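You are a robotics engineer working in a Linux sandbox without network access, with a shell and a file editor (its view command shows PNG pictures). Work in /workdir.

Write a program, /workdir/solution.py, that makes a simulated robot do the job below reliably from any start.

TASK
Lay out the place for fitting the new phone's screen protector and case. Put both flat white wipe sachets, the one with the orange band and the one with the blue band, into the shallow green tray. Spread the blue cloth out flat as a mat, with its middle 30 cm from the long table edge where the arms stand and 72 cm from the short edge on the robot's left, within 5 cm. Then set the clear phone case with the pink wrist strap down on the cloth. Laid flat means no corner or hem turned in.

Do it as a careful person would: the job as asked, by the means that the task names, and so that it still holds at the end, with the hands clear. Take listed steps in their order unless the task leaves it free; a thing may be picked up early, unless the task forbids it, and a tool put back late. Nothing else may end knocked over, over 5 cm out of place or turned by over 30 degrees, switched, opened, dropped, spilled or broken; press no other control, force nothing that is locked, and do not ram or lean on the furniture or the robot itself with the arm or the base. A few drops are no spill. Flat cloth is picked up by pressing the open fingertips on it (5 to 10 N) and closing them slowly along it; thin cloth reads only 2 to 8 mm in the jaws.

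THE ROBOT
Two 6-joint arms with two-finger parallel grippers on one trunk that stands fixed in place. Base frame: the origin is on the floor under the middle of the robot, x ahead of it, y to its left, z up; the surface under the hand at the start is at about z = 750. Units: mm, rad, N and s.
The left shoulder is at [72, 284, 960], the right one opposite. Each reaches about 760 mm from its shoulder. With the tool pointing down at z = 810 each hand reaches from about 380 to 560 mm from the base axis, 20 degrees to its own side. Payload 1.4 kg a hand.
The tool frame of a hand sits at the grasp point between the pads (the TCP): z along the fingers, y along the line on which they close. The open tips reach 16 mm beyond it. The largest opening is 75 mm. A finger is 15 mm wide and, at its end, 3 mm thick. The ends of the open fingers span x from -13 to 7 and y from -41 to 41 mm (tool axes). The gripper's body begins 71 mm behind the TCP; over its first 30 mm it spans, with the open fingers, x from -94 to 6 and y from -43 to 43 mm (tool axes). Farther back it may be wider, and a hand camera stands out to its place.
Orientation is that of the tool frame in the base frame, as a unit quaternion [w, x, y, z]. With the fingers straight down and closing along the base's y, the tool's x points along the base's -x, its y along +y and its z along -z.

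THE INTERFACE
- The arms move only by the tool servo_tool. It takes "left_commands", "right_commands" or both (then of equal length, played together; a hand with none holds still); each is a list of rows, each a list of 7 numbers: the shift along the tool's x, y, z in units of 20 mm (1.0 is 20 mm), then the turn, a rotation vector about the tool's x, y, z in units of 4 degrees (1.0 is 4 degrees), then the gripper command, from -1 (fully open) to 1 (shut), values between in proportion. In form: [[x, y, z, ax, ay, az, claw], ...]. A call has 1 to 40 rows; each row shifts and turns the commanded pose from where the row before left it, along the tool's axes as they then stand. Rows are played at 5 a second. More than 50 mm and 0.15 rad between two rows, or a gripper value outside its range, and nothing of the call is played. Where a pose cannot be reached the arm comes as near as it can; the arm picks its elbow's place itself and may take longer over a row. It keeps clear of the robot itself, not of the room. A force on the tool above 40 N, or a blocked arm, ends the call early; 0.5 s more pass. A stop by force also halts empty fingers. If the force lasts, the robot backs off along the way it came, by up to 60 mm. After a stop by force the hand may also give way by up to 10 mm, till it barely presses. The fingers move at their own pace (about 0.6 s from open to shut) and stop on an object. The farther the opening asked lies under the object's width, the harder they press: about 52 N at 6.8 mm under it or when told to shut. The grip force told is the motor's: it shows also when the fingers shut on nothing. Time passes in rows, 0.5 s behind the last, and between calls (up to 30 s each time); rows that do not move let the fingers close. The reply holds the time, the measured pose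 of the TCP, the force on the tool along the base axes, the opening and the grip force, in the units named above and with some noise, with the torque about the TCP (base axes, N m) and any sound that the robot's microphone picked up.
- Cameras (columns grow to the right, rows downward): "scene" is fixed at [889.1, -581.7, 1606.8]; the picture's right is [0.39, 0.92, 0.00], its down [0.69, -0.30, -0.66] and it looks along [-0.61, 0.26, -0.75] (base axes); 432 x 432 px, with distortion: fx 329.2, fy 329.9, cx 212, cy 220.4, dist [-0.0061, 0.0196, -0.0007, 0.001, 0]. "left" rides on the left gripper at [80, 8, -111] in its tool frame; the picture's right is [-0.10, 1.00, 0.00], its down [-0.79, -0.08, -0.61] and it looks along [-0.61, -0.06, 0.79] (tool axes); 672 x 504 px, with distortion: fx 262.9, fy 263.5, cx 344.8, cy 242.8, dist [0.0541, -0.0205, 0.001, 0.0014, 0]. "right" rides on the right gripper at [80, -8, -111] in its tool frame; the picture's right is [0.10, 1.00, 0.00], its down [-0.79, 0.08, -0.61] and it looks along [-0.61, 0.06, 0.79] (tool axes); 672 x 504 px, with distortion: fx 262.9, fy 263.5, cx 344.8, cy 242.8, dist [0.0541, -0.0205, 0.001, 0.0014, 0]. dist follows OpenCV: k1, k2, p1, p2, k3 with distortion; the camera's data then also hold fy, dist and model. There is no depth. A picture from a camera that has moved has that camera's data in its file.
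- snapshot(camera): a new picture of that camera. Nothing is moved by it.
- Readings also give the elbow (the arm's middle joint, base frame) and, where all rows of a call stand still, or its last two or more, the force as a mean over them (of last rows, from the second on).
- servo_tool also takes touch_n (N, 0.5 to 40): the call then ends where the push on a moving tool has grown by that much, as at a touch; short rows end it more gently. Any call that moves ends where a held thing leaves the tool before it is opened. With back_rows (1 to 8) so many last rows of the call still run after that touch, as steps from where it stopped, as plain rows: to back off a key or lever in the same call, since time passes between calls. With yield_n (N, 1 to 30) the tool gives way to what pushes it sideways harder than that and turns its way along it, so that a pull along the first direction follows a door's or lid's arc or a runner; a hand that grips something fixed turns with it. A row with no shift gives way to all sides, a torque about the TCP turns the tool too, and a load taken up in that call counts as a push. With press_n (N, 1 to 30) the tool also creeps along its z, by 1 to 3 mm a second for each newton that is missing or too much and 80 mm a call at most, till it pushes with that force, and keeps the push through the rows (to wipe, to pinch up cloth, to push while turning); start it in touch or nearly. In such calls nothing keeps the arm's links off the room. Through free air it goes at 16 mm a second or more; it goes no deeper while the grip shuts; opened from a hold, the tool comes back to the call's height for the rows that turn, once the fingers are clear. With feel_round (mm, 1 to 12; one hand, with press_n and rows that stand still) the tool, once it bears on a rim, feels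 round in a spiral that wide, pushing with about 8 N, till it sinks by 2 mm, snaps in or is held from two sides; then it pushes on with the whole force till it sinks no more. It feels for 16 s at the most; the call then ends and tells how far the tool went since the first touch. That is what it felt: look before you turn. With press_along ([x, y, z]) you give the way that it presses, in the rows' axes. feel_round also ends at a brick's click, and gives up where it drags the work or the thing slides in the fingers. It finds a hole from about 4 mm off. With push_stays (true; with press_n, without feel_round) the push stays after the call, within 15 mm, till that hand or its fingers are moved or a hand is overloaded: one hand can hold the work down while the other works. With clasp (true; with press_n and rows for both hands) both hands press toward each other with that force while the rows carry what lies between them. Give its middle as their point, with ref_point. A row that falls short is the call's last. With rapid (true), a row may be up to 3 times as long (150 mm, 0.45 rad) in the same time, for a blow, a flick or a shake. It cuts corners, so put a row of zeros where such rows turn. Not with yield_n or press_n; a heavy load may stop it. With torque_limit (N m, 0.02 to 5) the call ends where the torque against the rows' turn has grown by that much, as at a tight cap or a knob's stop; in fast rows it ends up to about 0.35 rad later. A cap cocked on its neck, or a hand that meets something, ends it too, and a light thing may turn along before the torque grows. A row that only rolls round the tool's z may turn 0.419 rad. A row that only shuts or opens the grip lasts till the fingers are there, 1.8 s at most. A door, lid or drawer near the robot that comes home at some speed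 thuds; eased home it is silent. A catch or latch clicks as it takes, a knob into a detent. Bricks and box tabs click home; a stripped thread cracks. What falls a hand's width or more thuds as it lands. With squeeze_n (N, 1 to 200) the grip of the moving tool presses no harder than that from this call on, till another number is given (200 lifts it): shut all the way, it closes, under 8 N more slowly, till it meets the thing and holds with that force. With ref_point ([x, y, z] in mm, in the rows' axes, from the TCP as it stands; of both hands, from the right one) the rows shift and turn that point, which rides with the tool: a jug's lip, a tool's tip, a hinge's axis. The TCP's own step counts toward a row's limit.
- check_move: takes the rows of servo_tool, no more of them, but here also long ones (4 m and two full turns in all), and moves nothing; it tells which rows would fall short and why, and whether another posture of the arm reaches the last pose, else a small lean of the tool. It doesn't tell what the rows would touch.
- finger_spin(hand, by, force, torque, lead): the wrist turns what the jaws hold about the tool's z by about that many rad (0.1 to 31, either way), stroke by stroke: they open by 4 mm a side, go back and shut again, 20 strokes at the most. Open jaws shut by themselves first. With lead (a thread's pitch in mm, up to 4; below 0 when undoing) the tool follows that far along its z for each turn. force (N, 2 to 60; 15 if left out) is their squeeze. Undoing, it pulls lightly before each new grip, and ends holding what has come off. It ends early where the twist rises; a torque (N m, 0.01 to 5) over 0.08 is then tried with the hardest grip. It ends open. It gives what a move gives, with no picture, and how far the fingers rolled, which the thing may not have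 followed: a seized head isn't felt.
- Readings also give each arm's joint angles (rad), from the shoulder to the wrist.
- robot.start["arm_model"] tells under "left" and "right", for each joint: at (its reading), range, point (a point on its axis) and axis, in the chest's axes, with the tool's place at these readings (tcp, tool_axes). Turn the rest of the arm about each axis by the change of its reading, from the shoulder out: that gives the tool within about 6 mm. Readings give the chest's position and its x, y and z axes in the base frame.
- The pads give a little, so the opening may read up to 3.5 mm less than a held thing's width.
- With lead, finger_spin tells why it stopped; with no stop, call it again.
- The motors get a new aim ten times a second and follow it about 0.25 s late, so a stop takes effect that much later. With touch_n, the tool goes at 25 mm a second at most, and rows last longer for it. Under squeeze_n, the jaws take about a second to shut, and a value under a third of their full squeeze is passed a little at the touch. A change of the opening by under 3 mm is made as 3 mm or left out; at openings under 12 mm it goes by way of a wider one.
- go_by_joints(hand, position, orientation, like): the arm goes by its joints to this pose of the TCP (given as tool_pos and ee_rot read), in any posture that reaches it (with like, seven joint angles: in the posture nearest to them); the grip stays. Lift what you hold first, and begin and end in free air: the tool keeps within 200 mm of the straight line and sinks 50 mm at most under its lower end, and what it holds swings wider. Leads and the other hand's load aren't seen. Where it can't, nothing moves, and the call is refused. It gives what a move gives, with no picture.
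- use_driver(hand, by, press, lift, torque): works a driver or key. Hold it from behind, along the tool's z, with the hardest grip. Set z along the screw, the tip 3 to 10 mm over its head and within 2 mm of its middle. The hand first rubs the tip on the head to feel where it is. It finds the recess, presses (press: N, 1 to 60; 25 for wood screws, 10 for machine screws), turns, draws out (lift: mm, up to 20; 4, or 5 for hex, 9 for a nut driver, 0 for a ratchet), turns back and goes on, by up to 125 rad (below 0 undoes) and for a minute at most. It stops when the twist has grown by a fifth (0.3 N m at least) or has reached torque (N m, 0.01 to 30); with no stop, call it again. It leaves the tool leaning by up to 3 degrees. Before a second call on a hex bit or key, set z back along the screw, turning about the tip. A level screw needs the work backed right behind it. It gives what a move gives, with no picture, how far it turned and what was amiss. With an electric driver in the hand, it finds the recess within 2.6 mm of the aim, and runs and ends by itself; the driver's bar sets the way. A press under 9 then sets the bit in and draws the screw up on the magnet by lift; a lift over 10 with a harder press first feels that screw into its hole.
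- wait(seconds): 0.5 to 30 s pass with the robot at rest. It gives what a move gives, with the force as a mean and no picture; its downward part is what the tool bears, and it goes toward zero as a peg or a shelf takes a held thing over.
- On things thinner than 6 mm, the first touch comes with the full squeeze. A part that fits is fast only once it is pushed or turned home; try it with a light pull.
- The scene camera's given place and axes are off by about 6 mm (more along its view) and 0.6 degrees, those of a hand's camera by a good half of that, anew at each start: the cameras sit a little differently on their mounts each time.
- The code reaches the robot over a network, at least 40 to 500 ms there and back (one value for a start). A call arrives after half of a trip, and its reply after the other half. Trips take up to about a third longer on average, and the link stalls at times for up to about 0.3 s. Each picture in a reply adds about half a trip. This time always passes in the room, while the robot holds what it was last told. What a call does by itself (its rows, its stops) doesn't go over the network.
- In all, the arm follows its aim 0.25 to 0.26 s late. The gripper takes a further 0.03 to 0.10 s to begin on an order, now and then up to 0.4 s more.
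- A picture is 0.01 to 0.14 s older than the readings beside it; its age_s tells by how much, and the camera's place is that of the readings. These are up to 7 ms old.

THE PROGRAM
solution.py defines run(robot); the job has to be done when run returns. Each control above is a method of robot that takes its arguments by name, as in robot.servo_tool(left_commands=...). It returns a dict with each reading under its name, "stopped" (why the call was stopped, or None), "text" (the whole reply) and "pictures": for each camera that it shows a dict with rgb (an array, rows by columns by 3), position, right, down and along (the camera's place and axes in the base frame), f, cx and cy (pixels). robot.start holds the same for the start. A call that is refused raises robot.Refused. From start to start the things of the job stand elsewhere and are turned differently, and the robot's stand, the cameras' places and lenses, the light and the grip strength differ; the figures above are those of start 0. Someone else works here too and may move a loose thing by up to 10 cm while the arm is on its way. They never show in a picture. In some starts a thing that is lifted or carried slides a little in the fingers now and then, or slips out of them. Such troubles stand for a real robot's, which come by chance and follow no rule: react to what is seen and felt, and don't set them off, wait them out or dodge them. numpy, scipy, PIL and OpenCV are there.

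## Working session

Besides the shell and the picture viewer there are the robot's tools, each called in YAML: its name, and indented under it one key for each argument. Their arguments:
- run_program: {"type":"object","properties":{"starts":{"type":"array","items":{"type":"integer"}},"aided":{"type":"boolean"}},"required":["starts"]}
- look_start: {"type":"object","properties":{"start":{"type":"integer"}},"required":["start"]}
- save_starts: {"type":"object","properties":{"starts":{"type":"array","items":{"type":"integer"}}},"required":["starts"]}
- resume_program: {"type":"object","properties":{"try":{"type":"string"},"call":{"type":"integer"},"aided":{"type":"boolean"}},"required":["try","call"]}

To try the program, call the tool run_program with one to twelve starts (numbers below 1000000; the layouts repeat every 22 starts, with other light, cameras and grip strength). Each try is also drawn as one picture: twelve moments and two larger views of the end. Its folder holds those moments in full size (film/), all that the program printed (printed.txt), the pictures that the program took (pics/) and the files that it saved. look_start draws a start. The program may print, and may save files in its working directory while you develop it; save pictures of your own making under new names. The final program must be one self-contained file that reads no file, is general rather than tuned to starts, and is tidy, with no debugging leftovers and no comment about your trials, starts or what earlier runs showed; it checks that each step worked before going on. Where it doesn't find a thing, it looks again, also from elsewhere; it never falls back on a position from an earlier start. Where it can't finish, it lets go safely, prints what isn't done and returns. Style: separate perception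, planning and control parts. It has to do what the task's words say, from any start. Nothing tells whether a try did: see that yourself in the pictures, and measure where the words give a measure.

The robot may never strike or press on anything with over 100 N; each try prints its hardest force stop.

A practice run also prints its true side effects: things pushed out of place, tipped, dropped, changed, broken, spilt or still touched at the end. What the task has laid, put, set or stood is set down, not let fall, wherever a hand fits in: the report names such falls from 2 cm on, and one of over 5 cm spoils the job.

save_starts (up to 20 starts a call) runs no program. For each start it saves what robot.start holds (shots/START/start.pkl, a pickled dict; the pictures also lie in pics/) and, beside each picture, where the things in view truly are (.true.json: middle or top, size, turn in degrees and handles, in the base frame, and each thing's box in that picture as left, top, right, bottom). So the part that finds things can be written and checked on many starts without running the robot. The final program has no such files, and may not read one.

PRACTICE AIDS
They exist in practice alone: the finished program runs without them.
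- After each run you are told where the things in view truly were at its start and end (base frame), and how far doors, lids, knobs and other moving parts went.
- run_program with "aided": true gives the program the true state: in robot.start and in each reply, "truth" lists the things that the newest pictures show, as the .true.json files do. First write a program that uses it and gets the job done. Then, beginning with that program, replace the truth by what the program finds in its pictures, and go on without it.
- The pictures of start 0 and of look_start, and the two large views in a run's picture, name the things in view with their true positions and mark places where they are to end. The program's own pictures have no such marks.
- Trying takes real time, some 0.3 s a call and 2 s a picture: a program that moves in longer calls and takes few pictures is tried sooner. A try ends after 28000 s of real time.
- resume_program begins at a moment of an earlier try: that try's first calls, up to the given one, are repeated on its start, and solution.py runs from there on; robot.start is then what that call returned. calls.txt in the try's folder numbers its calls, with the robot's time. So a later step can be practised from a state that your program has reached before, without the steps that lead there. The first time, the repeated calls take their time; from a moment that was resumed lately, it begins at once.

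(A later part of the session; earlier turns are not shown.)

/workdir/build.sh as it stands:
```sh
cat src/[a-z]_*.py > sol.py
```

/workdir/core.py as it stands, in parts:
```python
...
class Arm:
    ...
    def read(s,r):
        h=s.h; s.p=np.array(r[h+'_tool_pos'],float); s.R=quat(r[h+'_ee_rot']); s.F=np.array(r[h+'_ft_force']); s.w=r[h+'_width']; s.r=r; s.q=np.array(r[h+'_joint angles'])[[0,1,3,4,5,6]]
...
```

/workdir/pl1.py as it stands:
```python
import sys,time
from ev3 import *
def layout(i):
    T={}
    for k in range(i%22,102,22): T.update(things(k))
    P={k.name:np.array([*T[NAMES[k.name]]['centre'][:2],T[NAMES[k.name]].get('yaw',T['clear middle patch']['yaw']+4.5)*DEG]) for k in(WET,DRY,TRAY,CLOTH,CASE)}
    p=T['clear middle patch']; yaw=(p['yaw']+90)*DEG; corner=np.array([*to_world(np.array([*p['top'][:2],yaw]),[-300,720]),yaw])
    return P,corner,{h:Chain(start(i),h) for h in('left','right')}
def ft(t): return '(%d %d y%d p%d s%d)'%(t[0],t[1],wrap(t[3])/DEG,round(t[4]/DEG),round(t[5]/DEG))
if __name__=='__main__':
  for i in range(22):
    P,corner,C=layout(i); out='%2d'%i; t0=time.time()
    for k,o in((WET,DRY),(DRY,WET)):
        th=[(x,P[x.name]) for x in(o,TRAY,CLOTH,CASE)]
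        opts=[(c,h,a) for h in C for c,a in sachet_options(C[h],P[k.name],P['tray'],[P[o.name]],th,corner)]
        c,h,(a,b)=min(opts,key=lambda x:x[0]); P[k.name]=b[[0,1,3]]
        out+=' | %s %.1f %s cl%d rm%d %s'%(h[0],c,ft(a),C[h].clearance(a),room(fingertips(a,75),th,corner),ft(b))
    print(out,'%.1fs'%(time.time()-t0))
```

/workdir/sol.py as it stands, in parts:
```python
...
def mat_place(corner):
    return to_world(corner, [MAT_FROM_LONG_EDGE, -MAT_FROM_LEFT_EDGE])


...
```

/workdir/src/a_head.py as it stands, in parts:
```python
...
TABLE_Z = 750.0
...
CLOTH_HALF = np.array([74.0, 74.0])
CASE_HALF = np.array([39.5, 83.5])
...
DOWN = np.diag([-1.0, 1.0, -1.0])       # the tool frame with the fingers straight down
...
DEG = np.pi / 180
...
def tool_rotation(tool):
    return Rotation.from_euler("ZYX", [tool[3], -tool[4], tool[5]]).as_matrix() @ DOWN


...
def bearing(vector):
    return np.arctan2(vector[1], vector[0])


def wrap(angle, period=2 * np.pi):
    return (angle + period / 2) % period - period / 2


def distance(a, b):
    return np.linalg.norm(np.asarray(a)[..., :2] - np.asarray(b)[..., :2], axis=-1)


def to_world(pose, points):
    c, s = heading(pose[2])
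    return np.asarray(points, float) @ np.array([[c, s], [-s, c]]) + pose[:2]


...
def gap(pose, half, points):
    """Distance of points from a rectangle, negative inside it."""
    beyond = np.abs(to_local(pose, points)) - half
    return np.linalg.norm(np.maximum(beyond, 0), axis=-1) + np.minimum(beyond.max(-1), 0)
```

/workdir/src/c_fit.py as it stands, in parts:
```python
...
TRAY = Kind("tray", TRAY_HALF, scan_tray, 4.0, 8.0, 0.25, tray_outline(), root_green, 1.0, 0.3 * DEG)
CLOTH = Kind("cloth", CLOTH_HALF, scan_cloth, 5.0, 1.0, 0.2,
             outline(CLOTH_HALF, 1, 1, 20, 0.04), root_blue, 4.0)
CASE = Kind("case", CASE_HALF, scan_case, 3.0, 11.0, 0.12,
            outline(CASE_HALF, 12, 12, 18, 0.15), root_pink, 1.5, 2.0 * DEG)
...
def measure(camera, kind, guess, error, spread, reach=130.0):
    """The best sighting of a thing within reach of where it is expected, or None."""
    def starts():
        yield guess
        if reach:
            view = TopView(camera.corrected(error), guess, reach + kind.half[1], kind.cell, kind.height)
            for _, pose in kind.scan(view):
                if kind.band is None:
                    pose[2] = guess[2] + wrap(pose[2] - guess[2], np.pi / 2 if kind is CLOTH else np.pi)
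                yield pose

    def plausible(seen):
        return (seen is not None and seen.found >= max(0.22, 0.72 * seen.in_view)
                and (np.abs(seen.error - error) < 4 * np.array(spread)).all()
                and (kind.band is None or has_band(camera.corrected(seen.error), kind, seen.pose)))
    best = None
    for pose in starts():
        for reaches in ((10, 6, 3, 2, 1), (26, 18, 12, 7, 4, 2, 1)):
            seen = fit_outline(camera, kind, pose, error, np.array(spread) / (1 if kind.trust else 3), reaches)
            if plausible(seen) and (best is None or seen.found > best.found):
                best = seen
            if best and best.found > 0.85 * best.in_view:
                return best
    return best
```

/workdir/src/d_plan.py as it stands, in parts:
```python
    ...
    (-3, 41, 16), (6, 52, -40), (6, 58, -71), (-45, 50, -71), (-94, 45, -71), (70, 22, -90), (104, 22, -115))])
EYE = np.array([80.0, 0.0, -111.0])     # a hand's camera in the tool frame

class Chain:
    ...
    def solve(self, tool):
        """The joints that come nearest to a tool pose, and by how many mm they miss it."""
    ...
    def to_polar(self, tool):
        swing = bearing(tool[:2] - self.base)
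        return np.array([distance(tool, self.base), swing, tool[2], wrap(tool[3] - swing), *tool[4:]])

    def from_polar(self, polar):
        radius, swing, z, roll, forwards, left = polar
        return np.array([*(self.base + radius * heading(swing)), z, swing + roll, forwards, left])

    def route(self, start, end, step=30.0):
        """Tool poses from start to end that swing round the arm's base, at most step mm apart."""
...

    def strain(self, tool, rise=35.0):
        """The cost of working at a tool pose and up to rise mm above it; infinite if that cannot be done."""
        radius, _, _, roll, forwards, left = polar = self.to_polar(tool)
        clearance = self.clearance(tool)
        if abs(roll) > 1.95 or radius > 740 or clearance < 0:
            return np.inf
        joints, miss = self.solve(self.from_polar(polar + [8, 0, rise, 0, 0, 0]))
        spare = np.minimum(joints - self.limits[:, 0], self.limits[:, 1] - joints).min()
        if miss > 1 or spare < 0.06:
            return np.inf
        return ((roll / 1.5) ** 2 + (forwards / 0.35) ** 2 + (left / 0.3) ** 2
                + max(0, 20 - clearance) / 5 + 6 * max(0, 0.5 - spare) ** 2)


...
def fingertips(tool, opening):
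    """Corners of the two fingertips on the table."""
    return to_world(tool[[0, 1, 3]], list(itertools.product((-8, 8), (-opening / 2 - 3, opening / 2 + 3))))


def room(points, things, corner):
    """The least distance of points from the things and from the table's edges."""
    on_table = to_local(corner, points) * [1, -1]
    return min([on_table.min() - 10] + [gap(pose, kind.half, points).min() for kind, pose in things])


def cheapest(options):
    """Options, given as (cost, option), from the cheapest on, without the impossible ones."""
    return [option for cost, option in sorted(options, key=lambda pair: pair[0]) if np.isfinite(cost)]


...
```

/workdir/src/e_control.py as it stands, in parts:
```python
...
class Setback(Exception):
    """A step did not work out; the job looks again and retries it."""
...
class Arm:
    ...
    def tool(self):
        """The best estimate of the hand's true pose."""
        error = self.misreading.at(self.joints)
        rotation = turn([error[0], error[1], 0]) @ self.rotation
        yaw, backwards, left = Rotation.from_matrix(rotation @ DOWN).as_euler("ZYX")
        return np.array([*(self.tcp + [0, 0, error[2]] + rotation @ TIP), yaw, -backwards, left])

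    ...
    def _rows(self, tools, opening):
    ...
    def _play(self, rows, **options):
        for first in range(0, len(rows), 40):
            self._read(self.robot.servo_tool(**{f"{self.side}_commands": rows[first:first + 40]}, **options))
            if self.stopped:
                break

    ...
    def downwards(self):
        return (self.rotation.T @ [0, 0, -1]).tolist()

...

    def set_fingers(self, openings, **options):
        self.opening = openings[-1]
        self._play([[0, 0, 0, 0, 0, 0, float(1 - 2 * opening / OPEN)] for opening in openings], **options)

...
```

```bash
cd /workdir && python3 - <<'E'
s=open('src/a_head.py').read()
s=s.replace('Rotation.from_euler("ZYX", [tool[3], -tool[4], tool[5]])','Rotation.from_euler("ZXY", [tool[3], tool[5], -tool[4]])')
open('src/a_head.py','w').write(s)
s=open('src/c_fit.py').read()
s=s.replace("(1 if kind.trust else 3)","(1 if kind.trust else 2)").replace("and (np.abs(seen.error - error) < 4 * np.array(spread)).all()","and (not kind.trust or (np.abs(seen.error - error) < 4 * np.array(spread)).all())")
open('src/c_fit.py','w').write(s)
s=open('src/e_control.py').read()
s=s.replace('yaw, backwards, left = Rotation.from_matrix(rotation @ DOWN).as_euler("ZYX")','yaw, left, backwards = Rotation.from_matrix(rotation @ DOWN).as_euler("ZXY")')
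s=s.replace('''    def set_fingers(''','''    def slide(self, tools, force):
        """Draw the fingertips over the table through these tool poses, pressing down all the way."""
        for tool in tools:
            for _ in range(3):
                now = self.tool
                if distance(now, tool) < 5:
                    break
                path = self.chain.route(now, np.array([*tool[:2], now[2], *tool[3:]]), 9.0)
                self._play(self._rows(path, self.opening), press_n=force, press_along=self.downwards())
                if self.stopped:
                    raise Setback(f"the {self.side} hand was stopped: {self.stopped}")
                if tool is not tools[-1]:
                    break

    def set_fingers(''')
open('src/e_control.py','w').write(s)
s=open('src/d_plan.py').read()
s=s.replace('''    def strain(self, tool, rise=35.0):
        """The cost of working at a tool pose and up to rise mm above it; infinite if that cannot be done."""
        radius, _, _, roll, forwards, left = polar = self.to_polar(tool)
        clearance = self.clearance(tool)
        if abs(roll) > 1.95 or radius > 740 or clearance < 0:
            return np.inf
        joints, miss = self.solve(self.from_polar(polar + [8, 0, rise, 0, 0, 0]))''','''    def strain(self, tool):
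        """The cost of working at a tool pose and a little above it; infinite if that cannot be done."""
        return self._strain(tuple(tool))

    @functools.lru_cache(maxsize=20000)
    def _strain(self, pose):
        tool = np.array(pose)
        radius, _, _, roll, forwards, left = polar = self.to_polar(tool)
        if abs(roll) > 1.95 or radius > 740 or (clearance := self.clearance(tool)) < 0:
            return np.inf
        joints, miss = self.solve(self.from_polar(polar + [8, 0, 35, 0, 0, 0]))''')
s=s.rstrip('\n')+'''


def cloth_options(chain, cloth, goal, things, corner):
    """Ways to slide the cloth to a goal under two fingertips, as (cost, [start, waypoint, end])."""
    spots = sorted(itertools.product((0, -30, 30, -52, 52), repeat=2), key=lambda spot: np.hypot(*spot))
    for yaw, lean in itertools.product(np.arange(-90, 91, 30) * DEG, np.array([0, -15, 15, 28]) * DEG):
        for spot in spots:
            start = np.array([*to_world(cloth, spot), TABLE_Z, yaw, lean, 0])
            end = np.array([*(start[:2] + goal - cloth[:2]), *start[2:]])
            tips = fingertips(start, CLOTH_OPENING)
            if gap(cloth, CLOTH_HALF, tips).max() > 0 or room(tips, things, corner) < 3:
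                continue
            cost = np.hypot(*spot) / 12 + chain.strain(start)
            if np.isfinite(cost) and np.isfinite(chain.strain(end)):
                middle = (chain.to_polar(start) + chain.to_polar(end)) / 2
                for bulge in (0, 50, 100):
                    waypoint = chain.from_polar(middle + [bulge, 0, 0, 0, 0, 0])
                    path = chain.route(start, waypoint) + chain.route(waypoint, end)
                    tight = max(0, 20 - min(map(chain.clearance, path))) / 4
                    yield cost + chain.strain(end) / 2 + bulge / 50 + tight, [start, waypoint, end]
                break


def wall_grip(case, wall, way, forwards, inwards=0.0):
    """The tool pose that pinches a long wall of the case, a little towards the strap.

    Far from the arm, the fingers lean into the case; the lower one then comes down on the table.
    """
    point = to_world(case, [wall * (CASE_HALF[0] - 4 * np.sin(inwards)), 22])
    height = CASE_OPENING / 2 * np.sin(inwards)
    return np.array([*point, TABLE_Z + height, case[2] + way * np.pi / 2, forwards, wall * way * inwards])


def strap_cost(chain, case, goal):
    """The strap drags behind the case, and must not come to lie under it."""
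    if distance(case, goal) < 60:
        return (wrap(goal[2] - case[2]) / 0.3) ** 2
    ends = [chain.to_polar(np.array([*pose[:2], 0, 0, 0, 0])) for pose in (case, goal)]
    behind = chain.from_polar(0.45 * ends[0] + 0.55 * ends[1])
    off_line = abs(wrap(bearing(behind[:2] - goal[:2]) - goal[2] - np.pi / 2))
    return (off_line / 0.7) ** 2 if off_line < 1.7 else np.inf


def case_options(chain, case, goals, leans=(0, -15, 15, 28), inward_leans=(0, 10, 18, 24, 30, 35, 40)):
    """Ways to carry the case to one of the goals, given as (cost, pose), as (cost, [pick, place])."""
    goals = [(cost + strap_cost(chain, case, goal), goal) for cost, goal in goals]
    for hold in itertools.product((1, -1), (1, -1), np.array(leans) * DEG):
        picks = [wall_grip(case, *hold, inwards * DEG) for inwards in inward_leans]
        for pick in cheapest((chain.strain(pick), pick) for pick in picks)[:3]:
            for cost, goal in goals:
                if np.isfinite(cost):
                    place = wall_grip(goal, *hold)
                    yield cost + chain.strain(pick) + chain.strain(place), [pick, place]


def turned_every_way(point, step):
    return [np.array([*point, yaw * DEG]) for yaw in range(-180, 180, step)]


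def staging_places(chains, clear_spot, goals, things, corner):
    """Poses near a clear spot where the case can wait for an arm that reaches the goals, as (cost, pose)."""
    for offset in itertools.product((-60, 0, 60, 120), (-60, 0, 60)):
        for pose in turned_every_way(clear_spot + offset, 20):
            footprint = to_world(pose, list(itertools.product((-43, 0, 43), (-87, -44, 0, 44, 87, 125))))
            if (free := room(footprint, things, corner)) > 8:
                onward = min((cost for chain in chains for cost, _ in case_options(chain, pose, goals, (0,), (0,))),
                             default=np.inf)
                yield onward + np.hypot(*offset) / 40 + max(0, 40 - free) / 10, pose


'''
s=s.replace('''EYE = np.array''','''CLOTH_OPENING, CASE_OPENING = 40.0, 26.0
EYE = np.array''')
open('src/d_plan.py','w').write(s)
E
sh build.sh; cat > pl2.py <<'E'
from pl1 import *
for i in (0,4,5,7,9,13,21,1,2,10,11,12,18):
    P,corner,C=layout(i); out='%2d'%i; t0=time.time(); mat=mat_place(corner)
    th=[(x,P[x.name]) for x in(TRAY,CASE)]
    c,h,tl=min([(c,h,a) for h in C for c,a in cloth_options(C[h],P['cloth'],mat,th,corner)],key=lambda x:x[0])
    out+=' cloth %s %.1f %s %.1fs'%(h[0],c,' '.join(map(ft,tl)),time.time()-t0); t0=time.time()
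    goals=[(0,g) for g in turned_every_way(mat,15)]
    def best(case,goals): return min([(c,h,a) for h in C for c,a in case_options(C[h],case,goals)],key=lambda x:x[0],default=(np.inf,'-',[]))
    c,h,tl=best(P['case'],goals); out+='\n   direct %s %.1f %s'%(h[0],c,' '.join(map(ft,tl)))
    if c>20:
        sp=list(staging_places(C.values(),P['cloth'][:2],goals,[(TRAY,P['tray']),(CLOTH,np.r_[mat,P['cloth'][2]])],corner))
        c,h,tl=best(P['case'],sp); out+=' relay %s %.1f %s'%(h[0],c,' '.join(map(ft,tl)))
    print(out,'%.1fs'%(time.time()-t0))
E
python3 pl2.py
```

```text
 0 cloth r 8.3 (200 -271 y0 p-15 s0) (232 -372 y0 p-15 s0) (185 -493 y0 p-15 s0) 0.3s
   direct r 2.7 (602 -121 y-88 p0 s10) (185 -513 y0 p0 s0) 0.6s
 4 cloth r 5.7 (255 -212 y-59 p0 s0) (278 -324 y-59 p0 s0) (240 -434 y-59 p0 s0) 0.6s
   direct r 4.3 (638 -86 y-88 p0 s24) (220 -477 y0 p0 s0) 0.7s
 5 cloth r 3.9 (213 -287 y0 p-15 s0) (241 -388 y0 p-15 s0) (198 -509 y0 p-15 s0) 0.6s
   direct r 3.1 (638 -156 y-88 p0 s18) (220 -548 y0 p0 s0) 0.6s
 7 cloth r 0.1 (284 -287 y0 p0 s0) (302 -392 y0 p0 s0) (269 -509 y0 p0 s0) 1.3s
   direct r 6.0 (710 -156 y-88 p0 s35) (290 -548 y0 p0 s0) 0.4s
 9 cloth r 10.4 (184 -283 y0 p-15 s0) (219 -382 y0 p-15 s0) (169 -505 y0 p-15 s0) 0.1s
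   direct r 2.5 (566 -156 y91 p0 s-10) (158 -541 y-165 p0 s0) 0.7s
13 cloth r 0.4 (249 -322 y-59 p0 s0) (270 -424 y-59 p0 s0) (232 -544 y-59 p0 s0) 1.1s
   direct r 3.8 (673 -192 y-88 p0 s24) (254 -583 y0 p0 s0) 0.6s
21 cloth r 6.7 (237 -332 y-59 p0 s0) (259 -435 y-59 p0 s0) (222 -554 y-59 p0 s0) 0.3s
   direct r 2.4 (602 -192 y-88 p0 s10) (185 -583 y0 p0 s0) 0.6s
 1 cloth r 0.1 (304 -52 y29 p0 s0) (387 -121 y29 p0 s0) (450 -220 y29 p0 s0) 1.8s
   direct l inf (511 340 y-42 p0 s0) (449 -265 y-29 p0 s0) relay l 2.7 (511 340 y-42 p0 s0) (342 -75 y30 p0 s0) 1.8s
 2 cloth r 0.1 (354 -2 y29 p0 s0) (436 -74 y30 p0 s0) (500 -170 y29 p0 s0) 2.3s
   direct l inf (561 390 y-42 p0 s10) (499 -215 y-29 p0 s0) relay l 2.9 (561 390 y-42 p0 s10) (392 -25 y30 p0 s0) 2.1s
10 cloth r 0.1 (354 -102 y29 p0 s0) (436 -170 y30 p0 s0) (500 -270 y29 p0 s0) 1.8s
   direct l inf (561 290 y-42 p0 s10) (511 -313 y-15 p0 s0) relay l 4.6 (561 290 y-42 p0 s10) (392 -65 y30 p0 s0) 2.3s
11 cloth r 0.1 (304 -2 y29 p0 s0) (387 -74 y29 p0 s0) (450 -170 y29 p0 s0) 1.8s
   direct l inf (511 390 y-42 p0 s0) (449 -215 y-29 p0 s0) relay l 2.6 (511 390 y-42 p0 s0) (342 -25 y30 p0 s0) 1.8s
12 cloth r 0.1 (354 -52 y29 p0 s0) (436 -122 y29 p0 s0) (500 -220 y29 p0 s0) 2.2s
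   direct l inf (561 340 y-42 p0 s10) (499 -265 y-29 p0 s0) relay l 3.3 (561 340 y-42 p0 s10) (398 -60 y49 p0 s0) 2.1s
18 cloth r 0.1 (354 -102 y29 p0 s0) (436 -170 y29 p0 s0) (500 -270 y29 p0 s0) 2.0s
   direct l inf (561 290 y-42 p0 s10) (511 -313 y-15 p0 s0) relay l 5.4 (561 290 y-42 p0 s10) (382 -77 y9 p0 s0) 2.3s
```

```bash
cd /workdir && ls && cat build.sh && cat src/a_head.py src/b_see.py
```

```text
__pycache__
boxfit.py
build.sh
calib.py
core.py
dev.py
ev1.py
ev2.py
ev3.py
ev4.py
fit.py
kin.py
lay.py
lib.py
m.png
mont.py
o1.txt
o2.txt
pics
pl1.py
pl2.py
runs
shots
show.py
sl.py
sol.py
solution.py
src
st.py
start0
truth.py
v2.py
v3.py
cat src/[a-z]_*.py > sol.py
"""Lay out the place for fitting a phone's screen protector and case.

Both wipe sachets go into the tray, the cloth is slid flat to its place on the
table, and the clear case is set down on the cloth.

The file has four parts: perception, planning, control and the job itself.
Units are mm and rad in the robot's base frame. A flat thing's pose is (x, y, yaw).
A tool pose is (x, y, z) of the fingertips, the yaw, the fingers' lean forwards and their lean to the left.
"""
import copy
import functools
import itertools
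from collections import namedtuple
from dataclasses import dataclass
from typing import Callable

import cv2
import numpy as np
from scipy.ndimage import map_coordinates
from scipy.optimize import least_squares
from scipy.spatial.transform import Rotation

TABLE_Z = 750.0
MAT_FROM_LONG_EDGE = 300.0
MAT_FROM_LEFT_EDGE = 720.0

# Half sizes along a thing's own x and y. A sachet's band and the case's strap lie at +y.
SACHET_HALF = np.array([27.5, 25.0])
TRAY_HALF = np.array([48.5, 92.5])
CLOTH_HALF = np.array([74.0, 74.0])
CASE_HALF = np.array([39.5, 83.5])

# The plate that carries the arms overhangs the table: its low and high corner.
PLATE = np.array([[-80.0, -425.0, 795.0], [168.0, 425.0, 862.0]])
TIP = np.array([-3.0, 0.0, 16.0])       # midway between the fingertips, in the tool frame
DOWN = np.diag([-1.0, 1.0, -1.0])       # the tool frame with the fingers straight down
OPEN = 75.0
DEG = np.pi / 180


def turn(vector):
    """Rotation matrix of a rotation vector."""
    return cv2.Rodrigues(np.asarray(vector, float))[0]


def turn_vector(matrix):
    return Rotation.from_matrix(matrix).as_rotvec()


def tool_rotation(tool):
    return Rotation.from_euler("ZXY", [tool[3], tool[5], -tool[4]]).as_matrix() @ DOWN


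def at_height(tool, height):
    return np.array([tool[0], tool[1], TABLE_Z + height, *tool[3:]])


def heading(angle):
    return np.array([np.cos(angle), np.sin(angle)])


def bearing(vector):
    return np.arctan2(vector[1], vector[0])


def wrap(angle, period=2 * np.pi):
    return (angle + period / 2) % period - period / 2


def distance(a, b):
    return np.linalg.norm(np.asarray(a)[..., :2] - np.asarray(b)[..., :2], axis=-1)


def to_world(pose, points):
    c, s = heading(pose[2])
    return np.asarray(points, float) @ np.array([[c, s], [-s, c]]) + pose[:2]


def to_local(pose, points):
    c, s = heading(pose[2])
    return (np.asarray(points, float) - pose[:2]) @ np.array([[c, -s], [s, c]])


def gap(pose, half, points):
    """Distance of points from a rectangle, negative inside it."""
    beyond = np.abs(to_local(pose, points)) - half
    return np.linalg.norm(np.maximum(beyond, 0), axis=-1) + np.minimum(beyond.max(-1), 0)


# ---------------------------------------------------------------- perception

def crosses_box(eye, points, box):
    """Whether the sight lines from points to the eye pass through a box."""
    rays = eye - points + 1e-6
    a, b = (box[0] - points) / rays, (box[1] - points) / rays
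    enter, leave = np.minimum(a, b).max(-1), np.maximum(a, b).min(-1)
    return (enter < leave) & (enter < 1) & (leave > 0)


class Camera:
    """One picture and the camera that took it; hand is (TCP, rotation, opening) if it rides on one."""

    def __init__(self, picture, hand=None):
        self.rgb = np.asarray(picture["rgb"], np.float32)
        self.position = np.array(picture["position"], float)
        axes = np.array([picture["right"], picture["down"], picture["along"]], float).T
        self.axes = Rotation.from_matrix(axes).as_matrix()
        self.focal = np.array([picture["f"], picture.get("fy", picture["f"])])
        self.centre = np.array([picture["cx"], picture["cy"]])
        self.dist = np.array(picture.get("dist", np.zeros(5)), float)
        self.pivot, self.gripper = self.position, []
        if hand is not None:
            self.pivot, rotation, opening = hand
            self.eye = (self.position - self.pivot) @ rotation
            self.tool_axes = rotation.T @ self.axes
            self.gripper = [np.array(box) for box in (
                [[-94, -50, -200], [14, 50, -68]],
                *([[-12, s * (opening / 2 - 2), -71], [5, s * (opening / 2 + 6), 17]] for s in (-1, 1)),
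                *([[-12, s * opening / 2, -71], [12, s * (opening / 2 + 20), -12]] for s in (-1, 1)))]

    def moved(self, rotation, pivot, shift):
        camera = copy.copy(self)
        camera.axes = rotation @ self.axes
        camera.position = pivot + rotation @ (self.position - pivot) + shift
        return camera

    def corrected(self, error):
        """The camera of a hand whose reading is off by (tilt about x, tilt about y, height)."""
        return self.moved(turn([error[0], error[1], 0]), self.pivot, [0, 0, error[2]])

    def matched(self, seen, known):
        """The camera shifted over the table so that a thing it saw comes to its known pose."""
        rotation = turn([0, 0, wrap(known[2] - seen[2], np.pi)])
        return self.moved(rotation, np.array([*seen[:2], 0]), [*(known - seen)[:2], 0])

    def project(self, points):
        q = (points - self.position) @ self.axes
        depth = np.maximum(q[..., 2], 1.0)
        x, y = q[..., 0] / depth, q[..., 1] / depth
        r2 = x * x + y * y
        k1, k2, p1, p2, k3 = self.dist
        radial = 1 + r2 * (k1 + r2 * (k2 + r2 * k3))
        pixels = np.stack([x * radial + 2 * p1 * x * y + p2 * (r2 + 2 * x * x),
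                           y * radial + p1 * (r2 + 2 * y * y) + 2 * p2 * x * y], -1)
        return np.where((r2 < 3.2)[..., None], pixels * self.focal + self.centre, -1e4)

    def sees(self, points, past_plate=False):
        """Which points lie in the picture, hidden neither by the gripper nor by the robot's plate."""
        pixels = self.project(points)
        seen = ((pixels > 2) & (pixels < np.array(self.rgb.shape[1::-1]) - 3)).all(-1)
        if self.gripper:
            in_tool = (points - self.position) @ self.axes @ self.tool_axes.T + self.eye
            for box in self.gripper:
                seen &= ~crosses_box(self.eye, in_tool, box)
        return seen if past_plate else seen & ~crosses_box(self.position, points, PLATE)


class TopView:
    """A picture redrawn as a map of the table: rows run along x, columns along y."""

    def __init__(self, camera, centre, half, cell, height=0.0, yaw=0.0, past_plate=False):
        self.cell, self.frame = cell, np.array([centre[0], centre[1], yaw])
        self.half = np.broadcast_to(half, 2)
        steps = [np.arange(-h, h, cell) for h in self.half]
        self.xy = to_world(self.frame, np.stack(np.meshgrid(*steps, indexing="ij"), -1))
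        points = np.dstack([self.xy, np.full(self.xy.shape[:2], TABLE_Z + height)])
        pixels = camera.project(points).astype(np.float32)
        self.seen = camera.sees(points, past_plate)
        smooth = cv2.GaussianBlur(camera.rgb, (0, 0), 0.6)
        self.rgb = cv2.remap(smooth, pixels[..., 0], pixels[..., 1], cv2.INTER_LINEAR)
        self.rgb[~self.seen] = 40

    def mean_over(self, values, region, reach, yaw):
        """For each cell, the mean of values over a region that is centred there and turned by yaw."""
        n = int(reach / self.cell) + 1
        steps = (np.arange(-2 * n - 1, 2 * n + 1) + 0.5) * self.cell / 2
        local = to_local(np.array([0, 0, yaw]), np.stack(np.meshgrid(steps, steps, indexing="ij"), -1))
        kernel = region(local[..., 0], local[..., 1]).astype(np.float32)
        kernel = cv2.resize(kernel, (2 * n + 1, 2 * n + 1), interpolation=cv2.INTER_AREA)
        return cv2.filter2D(values, -1, kernel / kernel.sum(), borderType=cv2.BORDER_CONSTANT)

    def best_poses(self, score_at, yaws, count=3, apart=50.0):
        """The highest peaks of a score over places and yaws, as (score, pose)."""
        best = np.full(self.seen.shape, -np.inf)
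        best_yaw = np.zeros(self.seen.shape)
        for yaw in yaws:
            score = score_at(yaw)
            best_yaw[score > best] = yaw
            best = np.maximum(best, score)
        found = []
        for _ in range(count):
            cell = np.unravel_index(best.argmax(), best.shape)
            found.append((best[cell], np.array([*self.xy[cell], best_yaw[cell]])))
            best[distance(self.xy, self.xy[cell]) < apart] = -np.inf
        return found


def logs(rgb):
    return np.moveaxis(np.log(np.maximum(rgb, 0) + 20), -1, 0)


def brightness(rgb):
    return np.log(rgb.max(-1) + 20)


def blueness(rgb):
    r, g, b = logs(rgb)
    return np.minimum(b - r, 3 * (b - g))


def orangeness(rgb):
    r, g, b = logs(rgb)
    return np.minimum(r - b, 3 * (r - g))


def greenness(rgb):
    r, g, b = logs(rgb)
    return np.minimum(g - r, 2 * (g - b) + 0.4 * (g - r) + 0.1)


def pinkness(rgb):
    r, g, b = logs(rgb)
    return np.minimum(r + b - 2 * g, 2 * (r - g) + 0.05)


def band(half, inner, outer):
    """Region between two rectangles, given by how far they lie outside one of the half sizes."""
    def region(x, y):
        beyond = np.maximum(np.abs(x) - half[0], np.abs(y) - half[1])
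        return (beyond > inner) & (beyond < outer)
    return region


def scan_sachet(view, colour):
    """A white field that stands out from the table, with a coloured band along one side."""
    light, tint = brightness(view.rgb), np.clip(colour(view.rgb), -0.1, 0.8)
    gaudy = np.ptp(logs(view.rgb), axis=0)
    around = band(SACHET_HALF, 5, 13)

    def field(x, y):
        return (np.abs(x) < 25) & (y > -23) & (y < 7)

    def stripe(x, y):
        return (np.abs(x) < 25) & (y > 12) & (y < 24)

    def beside(x, y):
        return around(x, y) & (y > 10)

    def score(yaw):
        def mean(values, region):
            return view.mean_over(values, region, 58, yaw)
        white = mean(light, field)
        tinted = mean(tint, stripe) - np.maximum(mean(tint, beside), 0) - np.maximum(1.5 * mean(gaudy, field) - 0.12, 0)
        stands_out = np.clip(white - mean(light, around), 0, 1) * np.clip(white - 4.3, 0, 0.6) / 0.6
        return np.sqrt(np.clip(tinted, 0, None) * stands_out)
    return view.best_poses(score, np.arange(0, 360, 15) * DEG)


def scan_tray(view):
    """A green frame."""
    green = np.clip((greenness(view.rgb) - 0.08) / 0.3, 0, 1)

    def score(yaw):
        return (view.mean_over(green, band(TRAY_HALF, -9, 0), 125, yaw)
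                - view.mean_over(green, band(TRAY_HALF, 5, 14), 125, yaw))
    return view.best_poses(score, np.arange(0, 180, 5) * DEG)


def scan_cloth(view):
    """A blue square that is bluer than what lies around it; hidden parts count for little."""
    blue = np.clip(blueness(view.rgb), 0.1, 0.45) * view.seen
    seen = view.seen.astype(np.float32)

    def score(yaw):
        def level(region):
            share = view.mean_over(seen, region, 130, yaw)
            return (view.mean_over(blue, region, 130, yaw) + 0.005) / (share + 0.05), share
        (whole, share), (hem, _) = level(band(CLOTH_HALF, -99, 0)), level(band(CLOTH_HALF, -14, -2))
        outside = level(band(CLOTH_HALF, 3, 15))[0]
        return ((whole + hem) / 2 - outside) / 0.35 * np.clip(share, 0, 1) ** 0.25
    return view.best_poses(score, np.arange(0, 90, 5) * DEG)


def scan_case(view):
    """A thin pink outline, with the pink strap at one end."""
    pink = np.clip(pinkness(view.rgb), 0, 0.15) / 0.15
    strap = pink * np.clip(brightness(view.rgb) - 4.2, 0, 0.5) * 2

    def collar(x, y):
        return (np.hypot(x, y - CASE_HALF[1]) < 55) & (y > CASE_HALF[1] + 8)

    def score(yaw):
        def mean(values, region):
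            return view.mean_over(values, region, 142, yaw)
        rim = mean(pink, band(CASE_HALF, -3.5, 3.5))
        flanks = np.maximum(mean(pink, band(CASE_HALF, -16, -8)), mean(pink, band(CASE_HALF, 8, 16)))
        return (rim - flanks) * (0.7 + np.minimum(3 * mean(strap, collar), 0.3))
    return view.best_poses(score, np.arange(0, 360, 5) * DEG)


def edge_votes(view, table_yellow):
    """Per cell, how much it looks like the table's long edge and like its left edge.

    The view's rows run away from the robot. The floor is yellower than the table and mostly lighter.
    """
    width = int(round(9 / view.cell))
    r, g, b = np.moveaxis(cv2.blur(view.rgb, (2 * width + 1, 2 * width + 1)), -1, 0)
    plain = (np.abs(g - r) < 0.2 * g + 5) & (b - g < 0.2 * g + 5)
    usable = cv2.erode(plain.astype(np.uint8), np.ones((2 * width + 1,) * 2))
    usable &= cv2.erode(view.seen.astype(np.uint8), np.ones((4 * width + 1,) * 2), borderValue=0)
    floor = np.clip((g - b - table_yellow - 2) / 6, 0, 1) * np.clip((150 - g) / 30, 0, 1)
    votes = []
    for axis, outwards in ((0, -width), (1, width)):
        def step(values):
            return np.roll(values, -outwards, axis) - np.roll(values, outwards, axis)
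        vote = np.clip(step(g - b) / 9, -0.5, 0.7) + np.clip(step(np.log(g + 20)) / 1.5, -0.1, 0.3)
        votes.append((vote - 0.5 * np.roll(floor, 3 * outwards, axis)) * usable)
    return votes


def corner_scores(cameras, centre, yaw, cell):
    """For each cell of a map turned by yaw, how well the table's two edges would fit if it were their corner."""
    votes = []
    for camera in cameras:
        view = TopView(camera, centre, (600, 700), cell, yaw=yaw, past_plate=True)
        r, g, b = view.rgb[view.seen & (distance(view.xy, centre) < 190)].T
        grey = np.abs(g - r) < 0.2 * g + 5
        votes.append(edge_votes(view, np.percentile(np.append((g - b)[grey], 4), 75)))
    front, left = np.sum(votes, axis=0) * cell
    lengths = np.stack([np.cumsum(front, axis=1), np.cumsum(left[::-1], axis=0)[::-1]])
    return view, 500 * np.tanh(lengths / 500).sum(0)


def scan_table(scene, hand_cameras, on_table):
    """The table's near left corner as a pose whose x points across the table.

    All pictures together choose the corner; the scene picture, which shows the longer stretches, refines it.
    """
    def best(cameras, yaws, cell, penalty):
        found = []
        for yaw in yaws:
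            view, score = corner_scores(cameras, on_table.mean(0), yaw, cell)
            score = score - penalty(view)
            found.append((score.max(), np.array([*view.xy.reshape(-1, 2)[score.argmax()], yaw])))
        return max(found, key=lambda pair: pair[0])[1]

    def far_out(view):
        """Walls and other furniture draw lines too, but farther from the things."""
        corner, things = to_local(view.frame, view.xy), to_local(view.frame, on_table)
        margin = np.stack([things[:, 0].min() - corner[..., 0], corner[..., 1] - things[:, 1].max()])
        possible = (margin > 0).all(0) & (corner[..., 0] > to_local(view.frame, [0, 0])[0])
        return np.where(possible, 0.4 * margin.sum(0), np.inf)

    def off_rough(view):
        return (distance(view.xy, rough) / 3) ** 2 + ((view.frame[2] - rough[2]) / (0.7 * DEG)) ** 2
    rough = best([scene, *hand_cameras], np.arange(-70, 71, 2) * DEG, 7.0, far_out)
    return best([scene], rough[2] + np.arange(-3, 3.1, 0.25) * DEG, 3.0, off_rough)


def mat_place(corner):
    return to_world(corner, [MAT_FROM_LONG_EDGE, -MAT_FROM_LEFT_EDGE])
```

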